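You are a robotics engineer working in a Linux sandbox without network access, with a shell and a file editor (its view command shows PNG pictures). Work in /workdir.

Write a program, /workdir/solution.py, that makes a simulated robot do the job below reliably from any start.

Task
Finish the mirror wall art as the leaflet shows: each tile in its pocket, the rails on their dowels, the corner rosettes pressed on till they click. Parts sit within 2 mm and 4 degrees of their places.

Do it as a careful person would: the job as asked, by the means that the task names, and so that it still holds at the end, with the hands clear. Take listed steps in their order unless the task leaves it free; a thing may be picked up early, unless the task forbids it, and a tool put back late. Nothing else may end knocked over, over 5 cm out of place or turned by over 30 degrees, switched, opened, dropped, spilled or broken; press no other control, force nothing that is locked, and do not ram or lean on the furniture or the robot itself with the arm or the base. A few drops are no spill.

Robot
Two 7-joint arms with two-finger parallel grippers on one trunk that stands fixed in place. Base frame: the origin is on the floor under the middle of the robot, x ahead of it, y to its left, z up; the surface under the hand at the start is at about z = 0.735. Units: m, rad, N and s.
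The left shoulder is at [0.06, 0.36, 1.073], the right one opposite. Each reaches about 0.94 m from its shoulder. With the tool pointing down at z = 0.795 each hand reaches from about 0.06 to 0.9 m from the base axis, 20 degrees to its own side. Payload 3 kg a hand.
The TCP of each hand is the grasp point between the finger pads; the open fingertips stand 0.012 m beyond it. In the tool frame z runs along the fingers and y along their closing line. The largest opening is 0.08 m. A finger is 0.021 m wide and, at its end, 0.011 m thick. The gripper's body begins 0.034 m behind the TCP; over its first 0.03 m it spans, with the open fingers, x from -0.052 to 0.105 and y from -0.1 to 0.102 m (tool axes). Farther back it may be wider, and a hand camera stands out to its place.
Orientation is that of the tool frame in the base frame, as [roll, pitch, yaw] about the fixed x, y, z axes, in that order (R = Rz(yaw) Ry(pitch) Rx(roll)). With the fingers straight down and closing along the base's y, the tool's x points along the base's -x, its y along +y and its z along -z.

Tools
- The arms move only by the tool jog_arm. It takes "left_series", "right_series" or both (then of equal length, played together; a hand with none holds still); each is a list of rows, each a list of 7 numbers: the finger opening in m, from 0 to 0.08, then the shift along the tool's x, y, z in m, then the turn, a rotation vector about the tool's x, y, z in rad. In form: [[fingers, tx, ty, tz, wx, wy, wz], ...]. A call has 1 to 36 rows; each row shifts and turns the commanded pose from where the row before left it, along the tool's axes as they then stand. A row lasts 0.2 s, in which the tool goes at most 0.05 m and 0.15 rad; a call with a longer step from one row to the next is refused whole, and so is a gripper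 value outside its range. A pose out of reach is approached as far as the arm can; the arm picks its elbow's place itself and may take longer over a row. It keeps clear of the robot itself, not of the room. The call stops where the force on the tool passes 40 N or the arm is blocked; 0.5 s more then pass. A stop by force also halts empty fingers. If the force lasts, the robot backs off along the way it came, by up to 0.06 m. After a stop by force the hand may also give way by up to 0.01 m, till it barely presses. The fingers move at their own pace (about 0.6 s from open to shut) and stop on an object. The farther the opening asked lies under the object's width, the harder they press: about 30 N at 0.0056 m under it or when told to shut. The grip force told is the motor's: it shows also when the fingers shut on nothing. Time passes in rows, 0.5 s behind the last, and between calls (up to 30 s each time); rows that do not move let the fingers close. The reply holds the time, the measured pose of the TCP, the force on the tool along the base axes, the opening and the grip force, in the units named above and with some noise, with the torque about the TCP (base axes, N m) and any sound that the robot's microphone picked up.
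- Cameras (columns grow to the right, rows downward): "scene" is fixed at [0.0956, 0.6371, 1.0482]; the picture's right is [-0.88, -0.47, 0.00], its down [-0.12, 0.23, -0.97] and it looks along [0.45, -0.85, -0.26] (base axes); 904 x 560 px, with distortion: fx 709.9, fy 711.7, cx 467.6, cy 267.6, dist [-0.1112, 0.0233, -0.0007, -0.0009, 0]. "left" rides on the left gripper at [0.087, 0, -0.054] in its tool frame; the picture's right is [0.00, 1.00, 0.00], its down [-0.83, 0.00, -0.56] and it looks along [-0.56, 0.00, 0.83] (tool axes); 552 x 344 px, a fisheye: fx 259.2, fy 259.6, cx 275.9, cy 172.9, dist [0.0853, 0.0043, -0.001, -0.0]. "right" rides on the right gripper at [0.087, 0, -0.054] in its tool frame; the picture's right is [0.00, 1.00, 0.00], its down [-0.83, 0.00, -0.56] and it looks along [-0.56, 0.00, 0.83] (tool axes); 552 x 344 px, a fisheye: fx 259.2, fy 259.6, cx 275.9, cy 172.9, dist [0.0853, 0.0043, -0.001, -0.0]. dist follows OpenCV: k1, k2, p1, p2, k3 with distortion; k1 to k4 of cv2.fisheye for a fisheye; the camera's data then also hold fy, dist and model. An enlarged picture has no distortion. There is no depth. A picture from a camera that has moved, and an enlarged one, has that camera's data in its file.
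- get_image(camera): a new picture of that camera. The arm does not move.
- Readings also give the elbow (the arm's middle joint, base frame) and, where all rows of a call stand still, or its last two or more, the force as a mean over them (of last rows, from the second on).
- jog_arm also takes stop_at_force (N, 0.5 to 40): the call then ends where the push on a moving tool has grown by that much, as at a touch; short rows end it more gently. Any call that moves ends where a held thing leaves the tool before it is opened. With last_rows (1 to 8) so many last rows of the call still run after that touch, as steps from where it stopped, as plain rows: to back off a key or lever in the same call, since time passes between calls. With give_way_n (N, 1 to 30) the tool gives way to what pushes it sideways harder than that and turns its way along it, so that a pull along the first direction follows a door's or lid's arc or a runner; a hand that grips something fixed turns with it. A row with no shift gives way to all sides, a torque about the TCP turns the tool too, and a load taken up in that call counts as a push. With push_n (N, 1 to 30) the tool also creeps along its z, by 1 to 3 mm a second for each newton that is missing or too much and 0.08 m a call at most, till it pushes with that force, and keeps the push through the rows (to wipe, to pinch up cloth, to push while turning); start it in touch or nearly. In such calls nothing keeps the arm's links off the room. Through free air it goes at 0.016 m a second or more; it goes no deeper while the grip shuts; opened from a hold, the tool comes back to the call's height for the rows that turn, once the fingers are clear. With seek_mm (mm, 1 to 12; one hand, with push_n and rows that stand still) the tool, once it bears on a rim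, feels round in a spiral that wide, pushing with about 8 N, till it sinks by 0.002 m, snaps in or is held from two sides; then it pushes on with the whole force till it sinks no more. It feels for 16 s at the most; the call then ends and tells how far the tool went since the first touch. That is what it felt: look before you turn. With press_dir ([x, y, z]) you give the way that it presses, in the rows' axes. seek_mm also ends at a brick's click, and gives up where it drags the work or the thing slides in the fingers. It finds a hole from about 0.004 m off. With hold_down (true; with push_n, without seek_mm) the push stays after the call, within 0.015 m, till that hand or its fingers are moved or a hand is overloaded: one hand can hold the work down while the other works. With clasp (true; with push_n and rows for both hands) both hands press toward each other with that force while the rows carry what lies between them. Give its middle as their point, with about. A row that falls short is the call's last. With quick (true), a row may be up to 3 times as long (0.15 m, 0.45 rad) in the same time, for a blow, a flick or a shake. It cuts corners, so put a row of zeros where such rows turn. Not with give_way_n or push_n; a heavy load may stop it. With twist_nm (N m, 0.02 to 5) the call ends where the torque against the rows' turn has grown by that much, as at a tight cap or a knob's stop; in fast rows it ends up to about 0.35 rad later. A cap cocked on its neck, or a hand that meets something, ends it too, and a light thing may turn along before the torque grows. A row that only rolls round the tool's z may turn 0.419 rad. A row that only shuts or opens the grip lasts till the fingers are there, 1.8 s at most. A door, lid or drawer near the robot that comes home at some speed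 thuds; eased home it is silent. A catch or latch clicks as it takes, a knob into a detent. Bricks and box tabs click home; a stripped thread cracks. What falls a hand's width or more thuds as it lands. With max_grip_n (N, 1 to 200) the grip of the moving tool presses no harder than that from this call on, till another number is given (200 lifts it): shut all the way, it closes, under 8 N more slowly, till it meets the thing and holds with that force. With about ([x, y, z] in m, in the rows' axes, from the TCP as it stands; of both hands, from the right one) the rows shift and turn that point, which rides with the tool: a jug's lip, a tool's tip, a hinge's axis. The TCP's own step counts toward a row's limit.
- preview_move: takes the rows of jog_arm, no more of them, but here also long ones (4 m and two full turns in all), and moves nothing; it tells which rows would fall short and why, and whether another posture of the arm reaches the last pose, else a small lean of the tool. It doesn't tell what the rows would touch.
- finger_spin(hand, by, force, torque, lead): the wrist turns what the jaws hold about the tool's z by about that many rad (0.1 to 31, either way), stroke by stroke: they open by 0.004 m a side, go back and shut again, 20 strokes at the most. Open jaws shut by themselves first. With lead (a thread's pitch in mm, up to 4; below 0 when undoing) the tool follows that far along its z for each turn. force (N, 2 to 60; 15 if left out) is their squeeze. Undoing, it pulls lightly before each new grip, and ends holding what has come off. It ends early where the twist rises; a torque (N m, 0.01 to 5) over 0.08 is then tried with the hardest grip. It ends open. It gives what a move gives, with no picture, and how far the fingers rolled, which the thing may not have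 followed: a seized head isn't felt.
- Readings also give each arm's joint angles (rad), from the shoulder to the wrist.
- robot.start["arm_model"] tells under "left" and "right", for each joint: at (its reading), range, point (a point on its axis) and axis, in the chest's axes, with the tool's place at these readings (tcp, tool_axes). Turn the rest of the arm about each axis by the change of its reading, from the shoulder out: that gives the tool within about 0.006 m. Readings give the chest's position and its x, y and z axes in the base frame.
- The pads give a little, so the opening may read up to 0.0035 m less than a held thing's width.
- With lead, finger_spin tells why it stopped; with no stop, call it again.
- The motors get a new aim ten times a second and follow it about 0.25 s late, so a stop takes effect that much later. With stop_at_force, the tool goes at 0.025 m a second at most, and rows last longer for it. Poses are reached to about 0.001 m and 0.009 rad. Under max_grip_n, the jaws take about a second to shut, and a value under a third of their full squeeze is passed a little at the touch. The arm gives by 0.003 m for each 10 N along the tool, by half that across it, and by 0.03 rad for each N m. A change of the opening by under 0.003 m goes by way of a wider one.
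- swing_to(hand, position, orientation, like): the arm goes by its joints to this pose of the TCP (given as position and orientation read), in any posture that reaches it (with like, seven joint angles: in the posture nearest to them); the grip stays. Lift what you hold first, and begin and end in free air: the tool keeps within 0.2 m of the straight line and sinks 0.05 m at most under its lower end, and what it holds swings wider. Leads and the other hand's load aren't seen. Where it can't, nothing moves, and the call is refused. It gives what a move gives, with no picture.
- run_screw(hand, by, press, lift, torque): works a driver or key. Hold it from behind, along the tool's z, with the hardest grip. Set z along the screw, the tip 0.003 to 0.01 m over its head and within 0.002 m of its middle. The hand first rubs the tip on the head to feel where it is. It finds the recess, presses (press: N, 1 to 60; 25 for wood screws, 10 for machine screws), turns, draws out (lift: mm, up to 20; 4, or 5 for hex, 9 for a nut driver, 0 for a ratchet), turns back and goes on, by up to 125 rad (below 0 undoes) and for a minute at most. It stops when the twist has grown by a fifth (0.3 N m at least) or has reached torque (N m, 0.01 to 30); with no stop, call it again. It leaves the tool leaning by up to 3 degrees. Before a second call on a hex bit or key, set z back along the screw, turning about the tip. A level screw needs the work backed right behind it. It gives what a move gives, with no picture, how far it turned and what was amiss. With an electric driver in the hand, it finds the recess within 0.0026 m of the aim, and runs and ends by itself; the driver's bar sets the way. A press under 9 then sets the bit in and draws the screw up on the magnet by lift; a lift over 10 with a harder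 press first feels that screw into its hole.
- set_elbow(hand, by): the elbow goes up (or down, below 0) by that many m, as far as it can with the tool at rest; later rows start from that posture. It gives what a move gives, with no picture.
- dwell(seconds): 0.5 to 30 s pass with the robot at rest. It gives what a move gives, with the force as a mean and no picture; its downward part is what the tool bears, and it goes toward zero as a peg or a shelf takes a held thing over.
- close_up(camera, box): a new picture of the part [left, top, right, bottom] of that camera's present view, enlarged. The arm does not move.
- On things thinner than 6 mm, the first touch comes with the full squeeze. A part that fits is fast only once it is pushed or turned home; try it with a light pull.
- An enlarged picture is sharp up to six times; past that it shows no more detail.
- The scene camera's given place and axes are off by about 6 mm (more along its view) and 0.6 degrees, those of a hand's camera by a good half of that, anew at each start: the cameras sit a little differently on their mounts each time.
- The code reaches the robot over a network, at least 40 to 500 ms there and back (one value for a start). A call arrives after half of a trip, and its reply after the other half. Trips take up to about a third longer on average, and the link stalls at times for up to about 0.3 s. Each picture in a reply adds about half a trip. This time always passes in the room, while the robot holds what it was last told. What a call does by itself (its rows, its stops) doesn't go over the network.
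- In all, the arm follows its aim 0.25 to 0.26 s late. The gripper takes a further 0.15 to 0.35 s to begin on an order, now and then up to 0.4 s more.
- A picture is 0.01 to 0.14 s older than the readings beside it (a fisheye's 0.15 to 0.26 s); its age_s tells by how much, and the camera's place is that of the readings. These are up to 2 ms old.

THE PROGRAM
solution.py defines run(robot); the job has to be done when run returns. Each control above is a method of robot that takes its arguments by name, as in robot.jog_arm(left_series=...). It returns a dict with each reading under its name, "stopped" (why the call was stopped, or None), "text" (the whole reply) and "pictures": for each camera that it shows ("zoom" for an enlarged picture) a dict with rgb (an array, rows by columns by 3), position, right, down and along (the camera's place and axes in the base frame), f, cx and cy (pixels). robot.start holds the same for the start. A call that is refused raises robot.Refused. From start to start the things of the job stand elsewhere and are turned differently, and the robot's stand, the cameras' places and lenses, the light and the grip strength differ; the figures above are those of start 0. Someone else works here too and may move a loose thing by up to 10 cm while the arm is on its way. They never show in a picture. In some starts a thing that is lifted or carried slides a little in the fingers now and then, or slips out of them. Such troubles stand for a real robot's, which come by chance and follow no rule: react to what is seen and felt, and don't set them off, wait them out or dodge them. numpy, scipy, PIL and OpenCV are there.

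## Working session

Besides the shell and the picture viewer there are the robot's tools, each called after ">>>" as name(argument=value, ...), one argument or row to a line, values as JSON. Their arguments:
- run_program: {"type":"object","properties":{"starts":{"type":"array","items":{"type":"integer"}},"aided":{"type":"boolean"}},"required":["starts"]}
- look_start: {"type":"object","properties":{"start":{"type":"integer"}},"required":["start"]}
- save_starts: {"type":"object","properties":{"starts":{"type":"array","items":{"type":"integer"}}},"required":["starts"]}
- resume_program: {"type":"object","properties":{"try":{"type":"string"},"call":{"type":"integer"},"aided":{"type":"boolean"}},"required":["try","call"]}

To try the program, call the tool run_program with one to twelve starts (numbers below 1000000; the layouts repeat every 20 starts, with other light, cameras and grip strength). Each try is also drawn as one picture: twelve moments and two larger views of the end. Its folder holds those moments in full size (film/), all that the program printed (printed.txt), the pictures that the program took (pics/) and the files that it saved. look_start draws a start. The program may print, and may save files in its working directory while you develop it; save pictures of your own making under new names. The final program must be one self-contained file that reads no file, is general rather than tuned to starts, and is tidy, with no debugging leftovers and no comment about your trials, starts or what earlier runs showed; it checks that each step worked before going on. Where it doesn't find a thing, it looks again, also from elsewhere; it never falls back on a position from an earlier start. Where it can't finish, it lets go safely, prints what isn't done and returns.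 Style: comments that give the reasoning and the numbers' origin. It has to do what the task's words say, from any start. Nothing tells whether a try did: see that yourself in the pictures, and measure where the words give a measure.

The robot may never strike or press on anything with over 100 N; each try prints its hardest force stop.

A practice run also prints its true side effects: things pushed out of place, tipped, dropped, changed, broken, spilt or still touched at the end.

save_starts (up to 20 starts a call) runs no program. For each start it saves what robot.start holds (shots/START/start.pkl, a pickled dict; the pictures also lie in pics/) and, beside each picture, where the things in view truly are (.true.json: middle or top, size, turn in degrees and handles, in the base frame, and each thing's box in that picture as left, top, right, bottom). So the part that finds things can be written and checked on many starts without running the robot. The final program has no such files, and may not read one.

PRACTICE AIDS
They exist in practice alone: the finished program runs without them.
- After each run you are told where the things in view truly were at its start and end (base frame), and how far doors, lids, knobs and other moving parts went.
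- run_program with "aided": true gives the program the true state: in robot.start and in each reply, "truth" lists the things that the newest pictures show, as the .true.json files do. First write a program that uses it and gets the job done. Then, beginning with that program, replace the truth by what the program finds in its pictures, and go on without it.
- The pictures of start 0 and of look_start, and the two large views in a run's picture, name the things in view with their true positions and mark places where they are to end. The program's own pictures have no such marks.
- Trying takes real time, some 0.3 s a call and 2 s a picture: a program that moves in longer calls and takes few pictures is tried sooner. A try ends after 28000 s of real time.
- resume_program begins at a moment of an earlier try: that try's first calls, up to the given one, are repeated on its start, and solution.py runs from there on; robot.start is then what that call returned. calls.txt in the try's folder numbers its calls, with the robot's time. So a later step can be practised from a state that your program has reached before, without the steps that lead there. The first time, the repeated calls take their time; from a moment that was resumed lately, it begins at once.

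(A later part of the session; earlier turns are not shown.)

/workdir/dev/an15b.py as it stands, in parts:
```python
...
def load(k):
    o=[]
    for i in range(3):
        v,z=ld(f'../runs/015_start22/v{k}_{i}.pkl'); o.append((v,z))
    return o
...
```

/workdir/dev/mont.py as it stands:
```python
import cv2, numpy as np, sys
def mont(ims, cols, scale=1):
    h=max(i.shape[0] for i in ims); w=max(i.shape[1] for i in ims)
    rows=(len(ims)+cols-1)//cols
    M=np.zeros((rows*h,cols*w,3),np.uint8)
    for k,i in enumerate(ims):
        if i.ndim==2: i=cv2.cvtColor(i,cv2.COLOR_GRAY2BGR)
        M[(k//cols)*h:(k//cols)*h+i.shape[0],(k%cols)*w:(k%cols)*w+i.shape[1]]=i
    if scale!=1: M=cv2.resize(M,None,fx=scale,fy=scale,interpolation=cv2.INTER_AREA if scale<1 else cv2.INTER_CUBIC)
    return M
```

```bash
cd /workdir; cat src/e_arm.py src/f_plan.py
```

```text
# ---------------------------------------------------------------- the arms

OPEN, TIP = 0.08, 12 * MM                          # widest opening; fingertips beyond the TCP
DOWN = np.diag([-1.0, 1.0, -1.0])                  # fingers down, camera toward the robot
# The hand in the tool's frame, from the robot's description and the pictures of it.
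HAND = [block((-0.025, 0.025), ys, (-0.105, -0.034)) for ys in ((-0.104, 0), (0, 0.104))] + [
    block((-0.052, 0), (-0.017, 0.017), (-0.08, -0.043)),                       # box opposite the camera
    Solid([(x, y, z) for y in (-0.016, 0.016)                                   # camera and its bracket
           for x, z in ((0.106, -0.066), (0.091, -0.046), (0.084, -0.081), (0.02, -0.055), (0.02, -0.105))]),
    block((-0.044, 0.044), (-0.09, 0.044), (-0.16, -0.105)),                    # flange
    column(ring(circle(0.07, 8), 0), -0.28, -0.16),                             # wrist
]


class Trouble(Exception):
    """A step did not go as planned, so the table has to be looked at anew."""


def hand_solids(tool, opening):
    return [solid.at(tool) for solid in HAND + finger_solids(opening)]


def hand_pose(position, yaw, lean=(0, 0, 0)):
    """The tool pointing down, turned by yaw, then leaned by a level rotation vector."""
    return frame(position, turn(lean) @ turn(UP * yaw) @ DOWN)


def toward(bearing, angle):
    """The lean that points the fingers along a bearing."""
    return np.cross(heading(bearing), UP) * angle


def yaw_and_lean(pose):
    axis = np.cross(pose[:3, 2], UP)
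    lean = axis / np.sinc(np.arccos(np.clip(-pose[2, 2], -1, 1)) / np.pi)
    return yaw_of(turn(-lean) @ pose[:3, :3] @ DOWN), lean


def camera_pose(target, distance, yaw, pitch):
    """The tool's pose at which its camera looks at a point from a distance; at pitch 0.6, straight down."""
    pose = hand_pose((0, 0, 0), yaw, toward(yaw + np.pi, pitch))
    return shifted(pose, target - carry(pose @ MOUNT, (0, 0, distance)))


def clearance(solids, obstacles, enough):
    """The least gap between two sets of solids, counted up to enough."""
    least, (lows, highs) = enough, np.array([other.box for other in obstacles]).swapaxes(0, 1)
    for solid in solids:
        for near in np.flatnonzero(np.maximum(lows - solid.box[1], solid.box[0] - highs).max(1) < least):
            least = min(least, solid.gap(obstacles[near]))
    return least


class Arm:
    """One arm: its newest readings, its moves, its camera, and the thing that it holds."""

    def __init__(self, robot, side):
        self.robot, self.side = robot, side
        model = robot.start["arm_model"][side]
        self.shoulder = np.add(model["point"][0], robot.start["chest position"])
        # The last joint turns the tool about its z; this is its range, counted as a yaw from above.
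        self.yaws = np.sort(np.array(model["range"][6]) * np.sign(model["axis"][6][2]))
        self.mount, self.grip = MOUNT, OPEN
        self.load = self.held = None               # the thing in the hand, and its pose in the tool's frame
        self.read(robot.start)
        self.lens = robot.start["pictures"][side]
        # A picture's own pose is steadier than a reading, but may sit a little off from it.
        self.offset = self.position - self.tool_of(self.lens)[:3, 3]

    def read(self, reply):
        self.pose = frame(reply[self.side + "_position"],
                          Rotation.from_euler("xyz", reply[self.side + "_orientation"]).as_matrix())
        self.opening = reply[self.side + "_grip_width"]
        self.heard = str(reply.get("heard", ""))

    @property
    def position(self):
        return self.pose[:3, 3]

    def bearing(self, point):
        return np.arctan2(*(point - self.shoulder)[1::-1])

    def wrist_yaw(self, pose):
        """The tool's yaw as the last joint has it, counted through that joint's range."""
        return wrap(yaw_and_lean(pose)[0] - self.bearing(pose[:3, 3]) - self.yaws.mean()) + self.yaws.mean()

    def strain(self, pose):
        """0 for a pose that is easily reached, 1 and more for one that is out of reach.

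        By the arm's model the wrist joints meet 0.207 m behind the TCP and 0.088 m to its side, and the
        stretched arm is 0.719 m long. The elbow's swing, which the arm chooses itself, uses up
        to 0.5 rad of the last joint's range.
        """
        back = self.shoulder - carry(pose, (0, 0, -0.207))
        along = back @ pose[:3, 2]
        slack = 0.719 - np.hypot(along, np.sqrt(back @ back - along ** 2) - 0.088)
        spare = np.abs(self.yaws - self.wrist_yaw(pose)).min()
        return max(0.0, 1 - (slack - 0.012) / 0.03, 1 - (spare - 0.1) / 0.6)

    def between(self, start, goal, step=0.045, swing=0.14):
        """Poses on the straight way to a goal, turning the way that the last joint allows."""
        (yaw, lean), (goal_yaw, goal_lean) = yaw_and_lean(start), yaw_and_lean(goal)
        by = wrap(goal_yaw - yaw)
        if abs(by) > 0.2:
            by += 2 * np.pi * np.round((self.wrist_yaw(goal) - self.wrist_yaw(start) - by) / (2 * np.pi))
        way = goal[:3, 3] - start[:3, 3]
        count = int(max(np.linalg.norm(way) / step, (abs(by) + np.linalg.norm(goal_lean - lean)) / swing)) + 1
        return [hand_pose(start[:3, 3] + way * share, yaw + by * share, lean + (goal_lean - lean) * share)
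                for share in np.arange(1, count + 1) / count]

    def rows(self, goals, step=0.045, swing=0.14):
        """The rows that lead from the present pose through the goals."""
        poses = [self.pose]
        for goal in goals:
            poses += self.between(poses[-1], goal, step, swing)
        steps = [inverse(a) @ b for a, b in zip(poses, poses[1:])]
        return [[float(value) for value in (self.grip, *by[:3, 3], *turn_of(by))] for by in steps]

    def can_follow(self, goals):
        """Asks the robot, which moves nothing for it."""
        try:
            reply = self.robot.preview_move(**{self.side + "_series": self.rows(goals, 0.3, 1.0)})
        except self.robot.Refused:
            return False
        return self.side + " hand would fall short" not in reply

    def jog(self, rows, **options):
        """Plays rows; returns whether they were stopped. A stop that was not asked for is trouble."""
        for first in range(0, len(rows), 36):
            reply = self.robot.jog_arm(**{self.side + "_series": rows[first:first + 36]}, **options)
            self.read(reply)
            if self.load and self.opening < self.load.shape.width - 6 * MM:     # the pads give 3.5 mm at most
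                name, self.load = self.load.shape.name, None
                raise Trouble(f"the {name} is not in the hand")
            if reply["stopped"] and "stop_at_force" not in options:
                raise Trouble(f"the {self.side} arm {reply['stopped']}")
            if reply["stopped"]:
                return True
        return False

    def move(self, *goals, step=0.045, rest=2):
        """Goes through the goals. The arm runs 0.25 s late: a row of rest keeps it from cutting a corner."""
        self.jog(self.rows([goal for goal in goals for _ in range(2)] + [goals[-1]] * (rest - 1), step))

    def lower(self, depth, force, step=1 * MM):
        """Goes straight down, slowly; returns whether a touch ended it."""
        return self.jog(self.rows([shifted(self.pose, -UP * depth)], step), stop_at_force=force)

    def settle(self, goal):
        """The arm takes its aim in steps of 1 mm and 0.009 rad, so half a diagonal of that is the best to ask for."""
        for _ in range(4):
            error = inverse(self.pose) @ goal
            if np.linalg.norm(error[:2, 3]) < 0.7 * MM and abs(error[2, 3]) < 0.8 * MM and abs(turn_of(error)[2]) < 0.006:
                return
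            self.move(goal, rest=1)
        if np.linalg.norm(goal[:3, 3] - self.position) > 4 * MM:
            raise Trouble(f"the {self.side} arm falls short")

    def fingers(self, opening):
        self.grip = float(np.clip(opening, 0, OPEN))
        self.jog(self.rows([self.pose] * 3))

    @staticmethod
    def tool_of(picture):
        axes = turn(turn_of(np.column_stack([picture[key] for key in ("right", "down", "along")])))
        return frame(picture["position"], axes) @ inverse(MOUNT)

    def look(self, points=None):
        """An enlarged picture that holds these points, or the widest that is of use."""
        lens, box = self.lens, (126, 0, 426, 290)
        if points is not None:
            seen = carry(inverse(self.pose @ self.mount), points)
            out = np.hypot(seen[:, 0], seen[:, 1]) + 1e-9
            angle = np.arctan2(out, seen[:, 2])
            radius = angle * np.polyval([*lens["dist"][3::-1], 1], angle ** 2)
            pixels = (lens["cx"], lens["cy"]) + lens["f"] * seen[:, :2] * (radius / out)[:, None]
            size = np.array(lens["rgb"].shape[1::-1]) - 1
            box = (*(pixels.min(0) - 2).clip(0, size - 20), *(pixels.max(0) + 2).clip(20, size))
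        picture = self.robot.close_up(camera=self.side, box=[int(edge) for edge in box])["pictures"]["zoom"]
        return View(picture, shifted(self.tool_of(picture), self.offset), self.mount, self.opening)


# ---------------------------------------------------------------- planning

CRUISE = TABLE + 0.06                              # clears a rosette on the panel by 14 mm
HOVER = 0.03                                       # the last look before a grasp is from this far above it
# Fingertips above a part's foot: as low as the panel's face and the rails allow when the part is seated.
TIPS = {"tile": 6.2 * MM, "rail": 12 * MM, "rosette": 24 * MM}
SLIDING = 0.45                                     # friction of the parts on the table, felt while dragging one


def grips(shape, ferrying):
    """The tool's poses in a part's frame, each with a cost. The fingers close across the parallel sides.

    A part that is only moved on the table may be taken lower down and with a leaning hand, for reach.
    """
    yaws = np.arange(0, 2 * np.pi, np.pi if shape.period else np.pi / 8)
    alongs = {"tile": (0, 5, -5), "rail": (0, 12, -12, 24, -24), "rosette": (0,)}[shape.kind]
    tips = 3 * MM if ferrying and shape.kind != "rosette" else TIPS[shape.kind]
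    for yaw, along, lean in itertools.product(yaws, alongs, (0, 0.25, -0.25, 0.5, -0.5) if ferrying else (0,)):
        tool = hand_pose((along * MM, 0, 0), yaw, toward(yaw, lean))
        lowest = carry(tool, finger_solids(0)[0].corners)[:, 2].min()
        yield 3 * abs(along) * MM / shape.radius + 2 * abs(lean), shifted(tool, UP * (tips - lowest))


class Bench:
    """What is known of the table, and the ways to move in it. Nothing in here moves the robot."""

    def __init__(self):
        self.room = self.panel = None
        self.things, self.filled = [], []

    def fixtures(self):
        return [self.room.wall] + self.room.leaflets

    def loose(self, but=None):
        return [thing.solid for thing in self.things if thing is not but]

    def built(self):
        """The panel and the parts on it."""
        return ([solid.at(self.panel) for solid in PANEL.solids] +
                [seat.shape.hull.at(self.panel @ seat.pose) for seat in self.filled])

    def obstacles(self, but=None):
        return self.fixtures() + self.loose(but) + self.built() + [self.room.slab]

    def margin(self, solids, obstacles):
        """The room to spare, up to 4 mm. The arm is good to 1.5 mm; wall and leaflets are known to 3 mm."""
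        return min(clearance(solids, self.fixtures(), 8.5 * MM) - 3 * MM, clearance(solids, obstacles, 5.5 * MM)) - 1.5 * MM

    def route(self, arm, start, goal, load=(), but=None):
        """Up, across and down. The hand turns on the way, or else at a place where it has room to."""
        body, obstacles = HAND + finger_solids(OPEN) + list(load), self.obstacles(but)
        first, last = (shifted(pose, UP * max(0.0, CRUISE - min(solid.at(pose).box[0][2] for solid in body)))
                       for pose in (start, goal))
        height = max(first[2, 3], last[2, 3])
        places = [last[:3, 3], first[:3, 3], (first + last)[:3, 3] / 2, (0.42, -0.2, height + 0.03)]
        best = -np.inf, None
        for stops in [[]] + [[frame((*place[:2], max(height, place[2])), pose[:3, :3]) for pose in (first, last)]
                             for place in places]:
            way = [first, *stops, last]
            poses = [pose for a, b in zip(way, way[1:]) for pose in arm.between(a, b, 0.03, 0.2)]
            room = min(clearance([solid.at(pose) for solid in body], obstacles, 0.012) for pose in poses)
            room -= 0.004 * (max(map(arm.strain, poses)) > max(1, arm.strain(first), arm.strain(last)))
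            if room > best[0] + 1 * MM:
                best = room, way
            if room >= 0.012:
                break
        return best[1] + [goal]

    def vantages(self, arm, target, radius, yaw=None):
        """Poses from which the camera has a thing of this size in sight, the nearest and steepest first."""
        yaw, obstacles = arm.bearing(target) if yaw is None else yaw, self.obstacles()
        for farther, (by, pitch) in itertools.product((0, 0.06, 0.14), (
                (0, 0.3), (0.6, 0.1), (-0.6, 0.1), (0, 0.0), (1.3, 0.1), (-1.3, 0.1), (0, -0.25))):
            pose = camera_pose(target, 0.15 + radius + farther, yaw + by, pitch)
            if arm.strain(pose) < 0.5 and clearance(hand_solids(pose, OPEN), obstacles, 0.015) >= 0.015:
                yield pose

    def picks(self, arm, thing, pose, ferrying=False):
        """The ways to take a thing that stands at a pose, as (cost, grip, opening), the best first."""
        found, obstacles = [], self.obstacles(thing)
        for cost, grip in grips(thing.shape, ferrying):
            strain = arm.strain(pose @ grip)
            for spare in (12 * MM, 6 * MM) if strain < 1 else ():
                opening = thing.shape.width + spare
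                margin = self.margin(hand_solids(pose @ grip, opening), obstacles)
                if margin > 0:
                    found.append((cost + strain - (margin + spare / 3) / (4 * MM), grip, opening))
                    break
        return sorted(found, key=lambda item: item[0])

    def onto_seats(self, arm, thing, pose):
        """The ways from a pose straight to an empty seat, as (cost, grip, opening, goal, seat), the best first."""
        shape, found, obstacles = thing.shape, [], self.loose(thing) + [self.room.slab]
        seats = [seat for seat in SEATS if seat.shape is shape and seat not in self.filled]
        picks = self.picks(arm, thing, pose)[:6]
        for (cost, grip, opening), seat, yaw in itertools.product(
                picks, seats, np.arange(0, 6.28, shape.period or np.pi / 4)):
            goal = self.panel @ seat.pose @ flat(0, 0, yaw, 0)
            strain = arm.strain(goal @ grip)
            margin = self.margin(hand_solids(goal @ grip, shape.width + 5 * MM), obstacles) if strain < 1 else 0
            if margin > 0:
                turning = abs(arm.wrist_yaw(goal @ grip) - arm.wrist_yaw(pose @ grip))
                found.append((cost + strain - margin / (4 * MM) + 0.1 * turning, grip, opening, goal, seat))
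        return sorted(found, key=lambda item: item[0])

    def on_table(self, thing, pose):
        """Whether the thing would stand well within the table's edges and off everything else."""
        hull = thing.shape.hull.at(pose)
        return (self.room.has(self.room.inland, hull.corners).all() and
                clearance([hull], self.fixtures() + self.loose(thing) + self.built(), 0.012) >= 0.012)

    def onto_table(self, arm, setter, thing):
        """The ways to stand a thing where the setter can take it to its seat; they have no seat themselves."""
        picks, obstacles = self.picks(arm, thing, thing.pose, True)[:4], self.obstacles(thing)
        spots = [thing.pose[:2, 3], *itertools.product(np.arange(0.26, 0.68, 0.03), np.arange(-0.5, 0.25, 0.03))]
        yaws = yaw_of(thing.pose) + np.array([0, 1, -1, 2, -2, 3, -3, 4]) * np.pi / 4
        for spot, yaw in itertools.product(sorted(spots, key=lambda spot: apart(spot, thing.spot)), yaws) if picks else ():
            goal = flat(*spot, yaw)
            if not self.on_table(thing, goal):
                continue
            ways = [(cost, grip, opening, goal, None) for cost, grip, opening in picks if arm.strain(goal @ grip) < 0.3
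                    and self.margin(hand_solids(goal @ grip, opening), obstacles) > 0]
            if ways and any(max(setter.strain(goal @ way[1]), setter.strain(way[3] @ way[1])) < 0.3
                            for way in self.onto_seats(setter, thing, goal)):
                yield ways[0]

    def drags(self, arm, thing):
        """Ways to pull a thing out with the shut fingertips on its top, as (tool at the touch, shifts on the way).

        The hand leans the way that it pulls, which keeps it off the wall and adds to its reach.
        """
        shape, pose, obstacles = thing.shape, thing.pose, self.obstacles(thing)
        middle = np.array([0.45, arm.shoulder[1] * 0.4, 0])
        inward = np.arctan2(*(middle - pose[:3, 3])[1::-1])
        ways = yaw_of(pose) + np.array([1, -1]) * np.pi / 2 if shape.kind == "rail" else inward + np.arange(12) * np.pi / 6
        ways = sorted(ways, key=lambda way: abs(wrap(way - inward)))
        behinds = {"tile": (2,), "rail": (3, 1, -1), "rosette": (5,)}[shape.kind]
        for way, length in itertools.product(ways, (0.09, 0.06, 0.03)):
            for behind, lean, yaw in itertools.product(behinds, (0.2, 0.35, 0.5, 0.6, 0.7), (way + np.pi, way)):
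                # A narrow thing would tip under a straight pull; a zigzag keeps the force's line within its foot.
                share = 0.7 * (shape.width / 2 + (behind - 1.5) * MM) / (SLIDING * shape.height)
                legs = 1 if share >= 1 or shape.kind != "rail" else 2 * round(length / 0.03)
                aside = heading(way + np.pi / 2) * length / legs * np.sqrt(max(0.0, share ** -2 - 1)) * (legs > 1)
                shifts = [heading(way) * length * leg / legs + aside * (leg % 2) for leg in range(1, legs + 1)]
                tool = hand_pose((0, 0, 0), yaw, toward(way + np.pi, lean))
                edge = carry(tool, [(-10.5 * MM, 0, TIP), (10.5 * MM, 0, TIP)])
                tool = shifted(tool, carry(pose, UP * shape.height) - heading(way) * behind * MM - edge[edge[:, 2].argmin()])
                if arm.strain(tool) >= 1 or clearance(hand_solids(tool, 0), obstacles, 0.01) < 2.5 * MM:
                    continue
                passed = [shift * part for shift in shifts for part in ((1,) if legs > 1 else (0.3, 0.6, 1))]
                if self.on_table(thing, shifted(pose, shifts[-1])) and all(
                        arm.strain(shifted(tool, shift)) < 1 and
                        clearance(hand_solids(shifted(tool, shift), 0), obstacles, 0.01) > 2.5 * MM and
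                        clearance([shape.hull.at(shifted(pose, shift))], obstacles[:-1], 0.01) > 2 * MM
                        for shift in passed):
                    yield tool, shifts
                    break
```

```bash
cd /workdir; cat src/d_survey.py dev/trace.py dev/mkd.sh; tail -n +151 runs/016_start22/log.txt | cut -c1-220 | head -60
```

```text
# ---------------------------------------------------------------- the table and what is on it

CELL = 1.5 * MM                                    # about one pixel of an overview
PLAN = np.stack(np.meshgrid(np.arange(0.1, 1.1, CELL), np.arange(-0.85, 0.55, CELL), [TABLE], indexing="ij"), -1)[:, :, 0]
LEAFLET = (0.42, 0.125, 0.29, 0.22)                # width, set-back and height of the top, depth of the foot
GOOD = 0.55                                        # a part's own shape matches by 0.65 to 0.95, others by less
TALLEST = 40 * MM                                  # nothing loose on the table is higher than a rosette


def blue_level(views):
    """The ratio of blue to red that parts the blue table from the warm room, for this camera and light."""
    blue = np.concatenate([(view.logs[..., 2] - view.logs[..., 0]).ravel() for view in views]).clip(-0.35, 0.5)
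    level = 0.0
    for _ in range(10):
        level = (blue[blue > level].mean() + blue[blue <= level].mean()) / 2
    return level


def bare_table(view, level):
    """Which pixels show the bare table. Black and silver are nearly neutral, so they are
    told by their difference from the table around them."""
    logs = view.logs
    bare = logs[..., 2] - logs[..., 0] > level
    for _ in range(2):
        weight = bare.astype(np.float32)
        around = cv2.blur(logs * weight[..., None], (61, 61)) / (cv2.blur(weight, (61, 61))[..., None] + 1e-6)
        off = logs - around
        bare &= (off[..., 2] - off[..., 0] > -0.09) & (np.abs(off.mean(2)) < 0.4)
    return bare


def silhouette(view, points):
    """The pixels that the hull of these points covers."""
    mask = np.zeros(view.rgb.shape[:2], np.uint8)
    pixels = view.project(points).clip(-1e4, 1e4)
    return cv2.fillConvexPoly(mask, cv2.convexHull(np.rint(pixels).astype(np.int32)), 1) > 0


def in_sight(view):
    """The pixels that the fingers leave free."""
    return ~np.any([silhouette(view, solid.corners) for solid in view.fingers()], 0)


def lay_flat(view, mask):
    """A mask of pixels as a mask on the plan of the table."""
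    return cv2.remap(mask.astype(np.uint8), view.project(PLAN).astype(np.float32), None, cv2.INTER_NEAREST) > 0


class Room:
    """The table's edges, the wall at its right end and the leaflets, from a set of overviews."""

    def __init__(self, views):
        self.level = blue_level(views)
        seen = np.any([lay_flat(view, in_sight(view)) for view in views], 0)
        bare = np.any([lay_flat(view, in_sight(view) & bare_table(view, self.level)) for view in views], 0)
        labels, _ = ndimage.label(cv2.morphologyEx(bare.astype(np.uint8), cv2.MORPH_OPEN, np.ones((3, 3))))
        sizes = np.bincount(labels[labels > 0])
        table = labels == sizes.argmax()
        # Parts hide the table's edges in places, so the outermost rows and columns count.
        self.front = np.percentile(PLAN[table.argmax(0)[table.any(0)], 0, 0], 30) - CELL / 2
        self.end = np.percentile(PLAN[0, table.argmax(1)[table.any(1)], 1], 25) - CELL / 2
        self.top = (PLAN[..., 0] > self.front) & (PLAN[..., 1] > self.end)
        self.bare, self.seen = bare & self.top, seen
        self.wall = block((-1, 2), (-2, self.end - 2 * MM), (0, 2))       # the table stands 2 mm off it
        self.slab = block((-1, 2), (-2, 2), (0, TABLE))
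        # Where a thing may be stood: on the table, 25 mm from its edges and from all that is out of sight.
        table = cv2.morphologyEx(table.astype(np.uint8), cv2.MORPH_CLOSE, np.ones((61, 61)))
        self.inland = cv2.erode(table, np.ones((33, 33))) > 0
        self.leaflets = []

    def panel_guess(self):
        """Where a covered patch of the panel's size has bare table all round it."""
        covered = cv2.resize(np.where(self.seen & self.top, 1.0 - 2 * self.bare, 0).astype(np.float32), None,
                             fx=0.5, fy=0.5, interpolation=cv2.INTER_AREA)
        axis = np.arange(-70, 71) * 2 * CELL
        spots = np.stack(np.meshgrid(axis, axis, [TABLE], indexing="ij"), -1)[:, :, 0]
        best = -np.inf, None
        for yaw in np.radians(np.arange(-180, 0, 3)):
            out = (np.abs(carry(inverse(flat(0, 0, yaw)), spots)[..., :2]) - np.array(BASE[:2]) * MM).max(-1)
            inner, rim = out < 0, (out > 3 * MM) & (out < 18 * MM)
            scores = cv2.filter2D(covered, -1, (inner / inner.sum() - rim / rim.sum()).astype(np.float32),
                                  borderType=cv2.BORDER_CONSTANT)
            row, column = np.unravel_index(scores.argmax(), scores.shape)
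            if scores.max() > best[0]:
                best = scores.max(), flat(*PLAN[2 * row, 2 * column, :2] + CELL / 2, yaw)
        return best[1]

    def find_leaflets(self, panel):
        """A leaflet's lower edge is a long straight line with bare table before it and none behind it."""
        depth = int(0.06 / CELL)
        covered = ~self.bare & self.seen & ~near_panel(panel, PLAN, 0.03)
        behind = ndimage.minimum_filter1d(covered | ~self.seen, depth, axis=0, origin=-(depth // 2))
        points = PLAN[1:][behind[1:] & covered[1:] & self.bare[:-1]]
        self.leaflets, (width, back, height, foot) = [], LEAFLET
        while len(points):
            votes = []
            for yaw in np.radians(np.arange(-25, 25, 0.25)):
                offsets = np.sort(points @ heading(yaw))
                counts = np.searchsorted(offsets, offsets + 3 * CELL) - np.arange(len(offsets))
                votes.append((counts.max(), yaw, offsets[counts.argmax()] + 1.5 * CELL))
            count, yaw, offset = max(votes)
            if count * CELL < 0.08:
                break
            edge = flat(*(offset * heading(yaw))[:2], yaw)
            local = carry(inverse(edge), points)
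            on_line = np.flatnonzero(np.abs(local[:, 0]) < 3 * CELL)
            on_line = on_line[local[on_line, 1].argsort()]
            run = max(np.split(on_line, np.flatnonzero(np.diff(local[on_line, 1]) > 0.05) + 1), key=len)
            ends = local[run[[0, -1]], 1]
            points = np.delete(points, run, 0)
            if len(run) * CELL < 0.08:
                continue
            # What is missing of its width lies at the end that is out of sight, or else at either.
            hidden = np.array([not self.has(self.seen, carry(edge, (0, end + side * 0.02, 0)))
                               for end, side in zip(ends, (-1, 1))])
            missing = max(0.0, width - (ends[1] - ends[0]))
            ends += np.array([-1, 1]) * (missing * hidden if hidden.any() else min(missing, 0.04))
            corners = [(x, y, z) for y in ends for x, z in ((-2 * MM, 0), (back, height), (foot, height), (foot, 0))]
            self.leaflets.append(Solid(carry(edge, corners)))

    @staticmethod
    def has(mask, points):
        """Looks points up in a mask on the plan."""
        cells = np.rint((np.asarray(points)[..., :2] - PLAN[0, 0, :2]) / CELL).astype(int)
        cells = cells.clip(0, np.array(mask.shape) - 1)
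        return mask[cells[..., 0], cells[..., 1]]


def near_panel(panel, points, margin):
    return (np.abs(carry(inverse(panel), points)[..., :2]) < np.array(BASE[:2]) * MM + margin).all(-1)


class Thing:
    """Something loose. Its shape is a guess until a close look has settled it; None is no part of ours."""

    def __init__(self, guesses, solid=None):
        self.guesses, self.settled, self.looks = guesses, False, 0
        self.match, self.shape, self.pose = guesses[0] if guesses else (0.0, None, None)
        self.solid = solid or self.shape.hull.at(self.pose)

    @property
    def spot(self):
        return self.solid.corners.mean(0)

    def stands_at(self, pose):
        self.pose, self.solid = pose, self.shape.hull.at(pose)


def colour_odds(view, shape, pose):
    """What the colour takes off a match. The mirror tops may show anything, so it counts only mildly."""
    logs, corners = view.logs, carry(pose, shape.corners)
    inner = silhouette(view, corners)
    around = silhouette(view, corners.mean(0) + 1.8 * (corners - corners.mean(0))) & ~inner
    if inner.sum() < 20 or around.sum() < 20:
        return 0.0
    off = logs[inner] - np.median(logs[around], 0)
    gold = np.clip((-np.percentile(off[:, 2] - off[:, 0], 10) - 0.45) / 0.2, 0, 1)
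    dark = np.clip((-np.percentile(off.mean(1), 35) - 0.1) / 0.4, 0, 1)
    return {"gold": 0.15 * (1 - gold), "black": 0.15 * gold + 0.08 * (1 - dark),
            "silver": 0.15 * gold + 0.08 * dark}[shape.colour]


def identify(view, shapes, spot, radius, yaw=0.0, swing=np.pi):
    """The likeliest shapes and poses of the thing near a spot, as (match, shape, pose)."""
    found = []
    for _, group in itertools.groupby(shapes, lambda shape: shape.kind):
        found += search(view, list(group), spot, radius, yaw, swing)
    return sorted([(match - colour_odds(view, shape, pose), shape, pose) for match, shape, pose in found],
                  key=lambda item: -item[0])


def find_things(views, room, model, panel, shapes):
    """Explains every patch of the overviews that is not bare table, the best seen first."""
    patches = []
    for view in views:
        spots = view.on_level(np.indices(view.rgb.shape[1::-1]).T, TABLE)
        free = in_sight(view) & (spots[..., 0] > room.front + 2 * MM) & (spots[..., 1] > room.end + 2 * MM)
        for solid in room.leaflets + [solid.at(panel) for solid in model.solids]:
            free &= ~ndimage.binary_dilation(silhouette(view, solid.corners), iterations=3)
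        mask = ndimage.binary_fill_holes(free & ~bare_table(view, room.level))
        mask = cv2.morphologyEx(mask.astype(np.uint8), cv2.MORPH_OPEN, np.ones((5, 5)))
        labels, count = ndimage.label(mask)
        cut = ndimage.binary_dilation(~in_sight(view), iterations=3, border_value=1)
        for label in range(1, count + 1):
            patch = labels == label
            slant = apart(spots[patch].mean(0), view.camera[:3, 3])
            patches.append((slant + (patch & cut).any(), view, patch))
    things = []
    for _, view, patch in sorted(patches, key=lambda item: item[0]):
        for _ in range(4):
            for thing in things:
                if view.inside(view.project(thing.spot), -150):
                    outline = silhouette(view, thing.solid.corners)
                    patch = patch & (cv2.dilate(outline.astype(np.uint8), np.ones((9, 9))) == 0)
            labels, count = ndimage.label(cv2.morphologyEx(patch.astype(np.uint8), cv2.MORPH_OPEN, np.ones((7, 7))))
            if not count:
                break
            largest = labels == np.bincount(labels[labels > 0]).argmax()
            if largest.sum() * ((view.camera[2, 3] - TABLE) / view.f) ** 2 < 250 * MM ** 2:   # under half the least tile
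                break
            things.append(explain(view, largest, shapes))
    return things


def explain(view, patch, shapes):
    """The thing that makes a patch of pixels, or the best part of it."""
    points = view.on_level(np.argwhere(patch)[:, ::-1], TABLE + 10 * MM)
    middle, (_, axes) = points.mean(0), np.linalg.eigh(np.cov(points[:, :2].T))
    width, length = np.ptp(points[:, :2] @ axes, axis=0)
    rails = [shape for shape in shapes if shape.kind == "rail"]
    if length > 0.12 and rails:
        extra = max(0.0, width - 0.03)             # two rails may have run together
        guesses = identify(view, rails, middle, 12 * MM + extra / 2, np.arctan2(*axes[::-1, 1]), 0.06 + extra / length)
    else:
        radius = min(10 * MM + max(0.0, length - 0.07) / 2, 0.04)
        guesses = identify(view, [shape for shape in shapes if shape.kind != "rail"], middle, radius)

    def overlap(shape, pose):
        outline = silhouette(view, carry(pose, shape.corners))
        return (outline & patch).sum() / (outline | patch).sum()

    # The other kit's parts match some edges of ours, but not their whole outline.
    guesses = sorted([(match - 0.5 * max(0.0, 0.75 - overlap(shape, pose)), shape, pose)
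                      for match, shape, pose in guesses], key=lambda item: -item[0])
    return Thing(guesses, None if guesses and guesses[0][0] > GOOD else column(points, TABLE, TABLE + TALLEST))


# ======== development tracing (not part of the final program)
import pickle,time
_T=[0.0]; _N=[0]; _C=[0]
def _f(x):
    if isinstance(x,np.ndarray): return (np.r_[x[:3,3]*1e3,np.degrees(yaw_of(x))].round(1).tolist() if x.shape==(4,4) else x.round(3).tolist())
    if isinstance(x,(float,np.floating)): return round(float(x),3)
    if isinstance(x,Thing): return f"<{x.shape and x.shape.name} {x.match:.2f} {x.spot[:2].round(3).tolist()}>"
    if isinstance(x,Seat): return f"seat{SEATS.index(x)}"
    if isinstance(x,Shape): return x.name
    if isinstance(x,Arm): return x.side
    if isinstance(x,View): return f"v{x.n}"
    if isinstance(x,Model): return 'panel'
    if isinstance(x,(list,tuple)): return [_f(y) for y in x[:6]]
    if isinstance(x,Solid): return 's'
    return x
def log(*a):
    with open('log.txt','a') as f: print(f"{_T[0]:.0f}s c{_C[0]}",*[_f(x) for x in a],file=f)
def six(T): return np.r_[T[:3,3]*1e3,np.degrees(turn_of(T))].round(1).tolist()
_look=Arm.look
def look(self,points=None):
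    v=_look(self,points); _N[0]+=1; v.n=_N[0]; _C[0]+=1
    pickle.dump(dict(rgb=cv2.imencode('.png',v.rgb.astype(np.uint8))[1],f=v.f,cx=v.centre[0]+.5,cy=v.centre[1]+.5,tool=v.tool,mount=v.mount,opening=v.opening,held=self.held if self.load else None,panel=_J[0].panel,filled=[SEATS.index(s) for s in _J[0].filled]),open(f'v{v.n}.pkl','wb'))
    return v
Arm.look=look
_read=Arm.read
def read(self,reply):
    _read(self,reply); _T[0]=reply['time']; self.reply=reply
    if reply.get('truth'): _TR[0]=reply['truth']
    if reply is not self.robot.start: _C[0]+=1
    if reply.get('stopped') and 'changed by as much' not in reply['stopped']: log('   STOP',reply['stopped'][:150],self.pose,self.opening)
    if reply.get('heard'): log('   heard',reply['heard'])
_TR=[None]
Arm.read=read
_cf=Arm.can_follow
def can_follow(self,goals):
    r=_cf(self,goals); _C[0]+=1
    if not r: log('   cannot follow',self.side,[round(self.strain(g),2) for g in goals],[round(self.wrist_yaw(g),2) for g in goals])
    return r
Arm.can_follow=can_follow
_lower=Arm.lower
def lower(self,depth,force,step=MM):
    z=self.position[2]; r=_lower(self,depth,force,step); log('    lower',round(depth*1e3,1),force,'->',r,round((z-self.position[2])*1e3,1),self.reply[self.side+'_ft_force']); return r
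Arm.lower=lower
_fit=fit_pose; _Q=[0]
def fit_pose(view,model,pose,*a,**k):
    p,m=_fit(view,model,pose,*a,**k)
    if not _Q[0]: log('    fit',view,model,m,six(inverse(pose)@p))
    return p,m
_search=search
def search(*a,**k):
    _Q[0]+=1
    try: return _search(*a,**k)
    finally: _Q[0]-=1
_J=[None]
def _wrap(name,before=True,after=None):
    old=getattr(Job,name)
    def new(self,*a,**k):
        _J[0]=self
        if before: log(name,*a)
        try: r=old(self,*a,**k)
        except Trouble as t:
            if name in('mount_next','survey','free_hands'): log('TROUBLE',str(t))
            raise
        if after: after(self,r,*a)
        return r
    setattr(Job,name,new)
def _dump(j,r):
    log(' room',j.room.front,j.room.end,len(j.room.leaflets),j.panel,' '.join(_f(t) for t in j.things))
    pickle.dump(dict(panel=j.panel,end=j.room.end,inland=np.packbits(j.room.inland),leaflets=[l.corners for l in j.room.leaflets],things=[([(m,s.name,p) for m,s,p in t.guesses],t.solid.corners) for t in j.things]),open(f'survey{j.surveys}.pkl','wb'))
_wrap('survey',after=_dump); _wrap('mount_next',False); _wrap('free_hands',False)
_wrap('inspect',False,lambda j,r,t:log(' inspect',f'v{_N[0]}',t,t.settled,t.pose if t.pose is not None else '',[(round(float(m),2),s.name) for m,s,_ in t.guesses[1:2]]))
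_wrap('calibrate',False,lambda j,r,arm,*a:log(' mount',six(inverse(MOUNT)@arm.mount)))
_wrap('take',after=lambda j,r,arm,*a:log('  held',six(arm.held)[:3],arm.opening,arm.reply[arm.side+'_grip_force']))
_wrap('push_home',False,lambda j,r,seat,goal:log('  push',r,six(inverse(goal)@j.right.pose@j.right.held)))
_wrap('check',False,lambda j,r,seat:log('  check',seat,r))
for _n in ('insert','set_down','drag','bring_near'): _wrap(_n)
#!/bin/bash
# development build: program + tracing (+ optional extra file)
cat /workdir/src/[a-y]_*.py /workdir/dev/trace.py ${1:+/workdir/dev/$1.py} > /workdir/solution.py && python3 -c "import ast;ast.parse(open('/workdir/solution.py').read())"
501s c235     fit v64 gold tile 47 x 20 0.887 [0.1, -0.1, -0.0, 0.0, -0.0, -0.0]
507s c237     lower 14.0 4 -> True 8.1 [0.0, 0.4, -0.4]
514s c241 survey
544s c255     fit v71 panel 0.799 [-0.6, -0.2, 0.0, 0.0, 0.0, -0.9]
544s c255     fit v71 panel 0.637 [0.7, 0.1, 0.0, -0.0, 0.0, -0.9]
544s c255     fit v71 panel 0.799 [-0.4, 0.2, 0.0, 0.0, 0.0, -0.0]
544s c255  room 0.36 -0.638 3 [520.6, -245.7, 735.0, -90.9] <black tile 55 x 24 0.69 [0.389, 0.153]> <black tile 40 x 20 0.80 [0.527, 0.157]> <long rail 0.74 [0.562, -0.473]> <gold tile 58 x 24 0.77 [0.451, -0.042]> <gol
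561s c257  inspect v72 <black tile 40 x 20 0.67 [0.527, 0.158]> True [527.1, 157.6, 734.8, -16.3] [[0.4, 'gold tile 47 x 20']]
564s c259  inspect v73 <gold tile 47 x 20 0.77 [0.56, 0.038]> True [559.9, 37.7, 734.9, 77.5] [[0.46, 'black tile 40 x 20']]
564s c260 take right <gold tile 47 x 20 0.77 [0.56, 0.038]> [0.0, 0.0, 18.2, 180.0] 0.032
570s c262     fit v74 gold tile 47 x 20 0.858 [-0.0, 0.0, -0.0, 0.0, 0.0, -0.1]
575s c265     lower 22.0 6 -> False 22.6 [0.0, 0.3, 0.1]
580s c269   held [-0.3, 0.0, 18.0] 0.019 40.2
580s c269 insert seat4 [547.7, -165.9, 751.0, -78.9]
587s c271     fit v75 gold tile 47 x 20 0.78 [0.7, -0.3, 0.0, -0.0, 0.0, 0.1]
587s c271     fit v75 panel 0.526 [0.1, -0.9, -0.0, -0.0, -0.0, -0.6]
587s c271 TROUBLE the panel has moved
587s c271 set_down right [559.8, 37.7, 734.9, 77.4]
593s c273     fit v76 gold tile 47 x 20 0.883 [0.1, -0.1, 0.0, 0.0, -0.0, 0.0]
599s c275     lower 14.0 4 -> True 9.3 [-0.2, 1.1, 0.7]
606s c279 survey
635s c293     fit v83 panel 0.796 [-0.6, -0.4, 0.0, 0.0, 0.0, -0.9]
635s c293     fit v83 panel 0.644 [0.7, 0.3, 0.0, -0.0, 0.0, -0.9]
635s c293     fit v83 panel 0.797 [-0.0, -0.2, 0.0, 0.0, 0.0, 0.0]
635s c293  room 0.36 -0.638 4 [520.4, -245.7, 735.0, -90.9] <long rail 0.91 [0.532, -0.425]> <black tile 55 x 24 0.73 [0.389, 0.152]> <black tile 40 x 20 0.74 [0.528, 0.157]> <long rail 0.79 [0.562, -0.473]> <gold tile 4
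649s c295  inspect v84 <gold tile 47 x 20 0.78 [0.56, 0.036]> True [559.9, 36.2, 734.9, 77.6] [[0.44, 'gold tile 58 x 24']]
649s c296 take right <gold tile 47 x 20 0.78 [0.56, 0.036]> [0.0, 0.0, 18.2, 180.0] 0.032
655s c298     fit v85 gold tile 47 x 20 0.841 [0.1, -0.3, -0.0, 0.0, 0.0, -0.2]
659s c300     lower 22.0 6 -> False 21.4 [-0.7, 0.4, -0.1]
660s c301   held [0.1, 0.0, 18.4] 0.018 40.0
660s c301 insert seat4 [547.5, -165.9, 751.0, -78.9]
667s c303     fit v86 gold tile 47 x 20 0.676 [-1.8, -0.1, -0.0, 0.0, -0.0, 0.0]
667s c303     fit v86 gold tile 47 x 20 0.749 [0.7, -0.2, -4.2, -0.0, 4.0, 0.1]
667s c303     fit v86 panel 0.576 [1.1, 0.2, -0.0, 0.0, -0.0, 0.1]
667s c303 TROUBLE the panel has moved
667s c303 set_down right [560.3, 36.2, 734.9, 77.4]
674s c305     fit v87 gold tile 47 x 20 0.749 [0.1, -0.1, -0.0, 0.0, -0.0, 0.1]
679s c307     lower 14.0 4 -> True 9.9 [0.4, 0.8, 1.0]
686s c311 survey
715s c325     fit v94 panel 0.801 [-0.6, -0.5, 0.0, 0.0, 0.0, -0.9]
715s c325     fit v94 panel 0.639 [0.7, 0.4, 0.0, -0.0, 0.0, -0.9]
715s c325     fit v94 panel 0.801 [0.0, -0.1, 0.0, 0.0, 0.0, -0.0]
715s c325  room 0.362 -0.638 3 [520.2, -245.7, 735.0, -90.9] <black tile 55 x 24 0.75 [0.389, 0.153]> <black tile 40 x 20 0.80 [0.527, 0.157]> <gold tile 47 x 20 0.61 [0.56, 0.035]> <long rail 0.75 [0.533, -0.424]> <shor
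731s c327  inspect v95 <black tile 40 x 20 0.68 [0.527, 0.158]> True [527.1, 157.5, 734.8, -17.2] [[0.42, 'gold tile 47 x 20']]
731s c328 take right <black tile 40 x 20 0.68 [0.527, 0.158]> [0.0, 0.0, 18.2, -0.0] 0.032
738s c330     fit v96 black tile 40 x 20 0.754 [-0.3, -0.2, 0.0, 0.0, 0.0, 0.1]
742s c332     lower 22.0 6 -> False 21.2 [0.2, -0.6, -1.2]
744s c333   held [0.1, 0.0, 19.0] 0.019 39.7
744s c333 insert seat5 [554.9, -204.2, 751.0, -78.9]
748s c335     fit v97 black tile 40 x 20 0.775 [0.4, 0.2, -0.0, -0.0, -0.0, 0.1]
748s c335     fit v97 panel 0.576 [0.4, 0.1, 0.0, 0.0, 0.0, -0.2]
748s c335 TROUBLE the panel has moved
748s c335 set_down right [526.8, 157.4, 734.8, -17.1]
752s c337     fit v98 black tile 40 x 20 0.68 [-0.9, 0.0, 0.0, 0.0, -0.0, 0.1]
752s c337     fit v98 black tile 40 x 20 0.883 [-0.3, 0.1, -0.1, 0.0, -2.0, 0.1]
757s c339     lower 14.0 4 -> True 5.4 [-0.5, -0.3, 1.4]
764s c343 survey
790s c354    STOP stopped in row 8 (right hand): the arm was blocked (forearm on something outside); the commanded pose is now the measured one [432.0, -291.5, 1078.8, -179.8] 0.08
790s c354 TROUBLE the right arm stopped in row 8 (right hand): the arm was blocked (forearm on something outside); the commanded pose is now the measured one
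790s c354 survey
```

```bash
cd /workdir; ls runs/016_start22 | grep -v '^v' ; ls runs/016_start22/film; grep -n "STOP" runs/016_start2[24]/log.txt | cut -c1-260; sed -n 345,360p runs/016_start22/calls.txt | cut -c1-300
```

```text
calls.txt
film
film.png
log.txt
pics
printed.txt
solution.py
survey1.pkl
survey2.pkl
survey3.pkl
survey4.pkl
survey5.pkl
survey6.pkl
00_0s.png
01_26s.png
02_69s.png
03_106s.png
04_136s.png
05_177s.png
06_226s.png
07_294s.png
08_368s.png
09_512s.png
10_649s.png
11_812s.png
runs/016_start22/log.txt:208:790s c354    STOP stopped in row 8 (right hand): the arm was blocked (forearm on something outside); the commanded pose is now the measured one [432.0, -291.5, 1078.8, -179.8] 0.08
runs/016_start22/log.txt:211:810s c365    STOP stopped in row 5 (right hand): the arm was blocked (forearm on something outside); the commanded pose is now the measured one [430.3, -225.7, 1078.2, -179.6] 0.08
runs/016_start22/log.txt:213:812s c366    STOP stopped in row 4 (right hand): the arm was blocked (forearm on something outside); the commanded pose is now the measured one [429.0, -226.7, 1078.8, -179.6] 0.08
runs/016_start24/log.txt:93:384s c166    STOP stopped in row 7 (right hand): the arm was blocked (forearm on something outside); the commanded pose is now the measured one [444.0, -293.9, 1078.9, -179.8] 0.08
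runs/016_start24/log.txt:96:406s c177    STOP stopped in row 7 (right hand): the arm was blocked (forearm on something outside); the commanded pose is now the measured one [456.7, -261.5, 1079.8, -179.9] 0.08
runs/016_start24/log.txt:99:408s c178    STOP stopped in row 4 (right hand): the arm was blocked (forearm on something outside); the commanded pose is now the measured one [459.2, -265.6, 1080.4, -179.9] 0.08
runs/016_start24/log.txt:102:412s c179    STOP stopped in row 9 (right hand): the arm was blocked (forearm on something outside); the commanded pose is now the measured one [594.5, -397.2, 1095.9, -179.9] 0.08
345 771.9 s close_up
346 775.4 s jog_arm
347 775.6 s close_up
348 779.5 s jog_arm
349 779.7 s close_up
350 782.9 s jog_arm
351 783.1 s close_up
352 786.9 s jog_arm
353 787.1 s close_up
354 790.2 s jog_arm
355 793.3 s jog_arm
356 793.5 s close_up
357 797.0 s jog_arm
358 797.2 s close_up
359 800.9 s jog_arm
360 801.1 s close_up
```

```bash
cd /workdir; cat dev/lib.py
```

```text
import glob,os,sys,pickle
_src=''.join(open(f).read() for f in sorted(glob.glob('/workdir/src/[a-y]_*.py')))
open('/workdir/dev/_lib.py','w').write(_src)
from _lib import *
import sv
from mont import mont
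def mk(z,mount=None):
    cam=frame(z['position'],turn(turn_of(np.c_[z['right'],z['down'],z['along']])))
    return View(z,cam@inverse(MOUNT),MOUNT.copy() if mount is None else mount,0.08)
def draw(view,items,scale=1):
    im=cv2.resize(view.rgb[:,:,::-1].astype(np.uint8),None,fx=scale,fy=scale,interpolation=cv2.INTER_CUBIC)
    for model,pose,*c in items:
        for e in (view.project(carry(pose,view.open_edges(model,pose)))+.5)*scale-.5:
            a,b=e[0]*.7+e[1]*.3,e[0]*.3+e[1]*.7
            cv2.line(im,tuple(np.rint(a*16).astype(int)),tuple(np.rint(b*16).astype(int)),c[0] if c else (0,0,255),1,cv2.LINE_AA,4)
    return im[::-1,::-1].copy()
STARTS=[0,1,3,8,22,24,25,26,27,29,31,32,33,34,35,36]
def ld(path):
    z=pickle.load(open(path,'rb')); z['rgb']=cv2.imdecode(z['rgb'],1); return View(z,z['tool'],z['mount'],z['opening']),z
def six(T): return np.r_[T[:3,3]*1e3,np.degrees(turn_of(T))].round(2)
```

View /workdir/runs/016_start22/film.png

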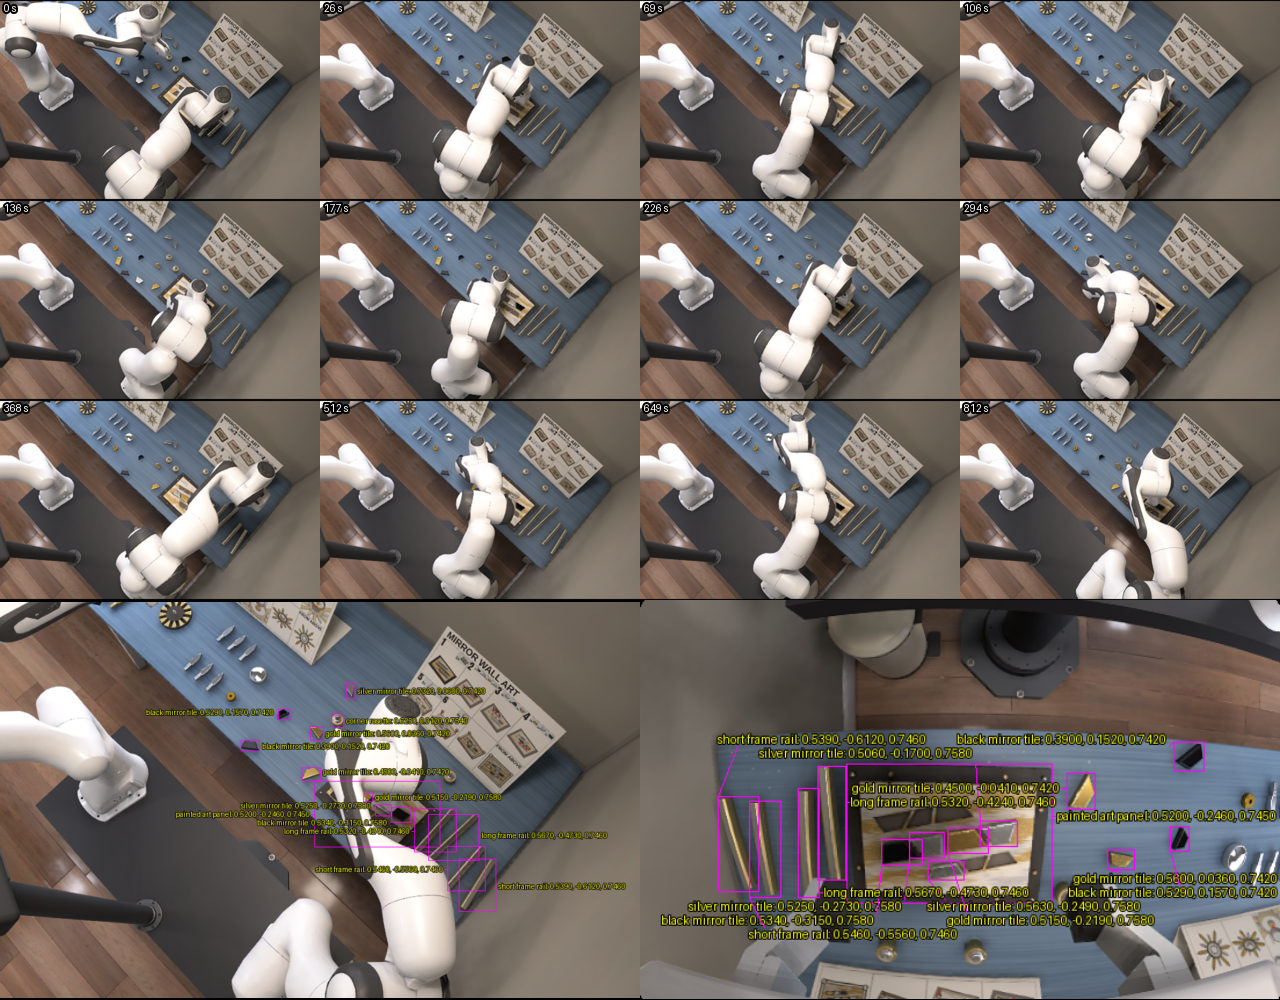

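```bash
cd /workdir; python3 - <<'E'
import pickle,numpy as np
np.set_printoptions(precision=3,suppress=True)
s=pickle.load(open('shots/2/start.pkl','rb'))
print(s.keys())
m=s['arm_model']['right']
for k,v in m.items(): print(k,np.array(v))
print(s['right_joint angles'],s['right_elbow'])
E
```

```text
dict_keys(['stopped', 'text', 'time', 'left_position', 'left_orientation', 'left_ft_force', 'left_wrist_torque', 'left_grip_width', 'left_grip_force', 'left_joint angles', 'left_elbow', 'right_position', 'right_orientation', 'right_ft_force', 'right_wrist_torque', 'right_grip_width', 'right_grip_force', 'right_joint angles', 'right_elbow', 'chest position', 'chest axes', 'pictures', 'arm_model'])
at [-0.151 -0.31   0.005  2.46   0.002  0.992 -0.148]
range [[-2.862  2.862]
 [-1.728  1.728]
 [-2.862  2.862]
 [ 0.105  3.037]
 [-2.862  2.862]
 [-0.576  3.124]
 [-3.648  2.077]]
point [[ 0.06  -0.36   0.   ]
 [ 0.06  -0.36   0.   ]
 [-0.035 -0.345  0.301]
 [ 0.042 -0.357  0.326]
 [ 0.405 -0.411  0.185]
 [ 0.405 -0.411  0.185]
 [ 0.492 -0.424  0.078]]
axis [[ 0.     0.     1.   ]
 [ 0.151  0.989  0.   ]
 [-0.302  0.046  0.952]
 [ 0.146  0.989 -0.001]
 [ 0.828 -0.123 -0.547]
 [ 0.147  0.989 -0.   ]
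 [-0.     0.    -1.   ]]
slides [False False False False False False False]
tcp [ 0.492 -0.424 -0.022]
tool_axes [[-1. -0.  0.]
 [-0.  1.  0.]
 [-0.  0. -1.]]
[-0.152, -0.311, 0.005, 2.461, 0.002, 0.991, -0.148] [0.0407, -0.3565, 1.3997]
```

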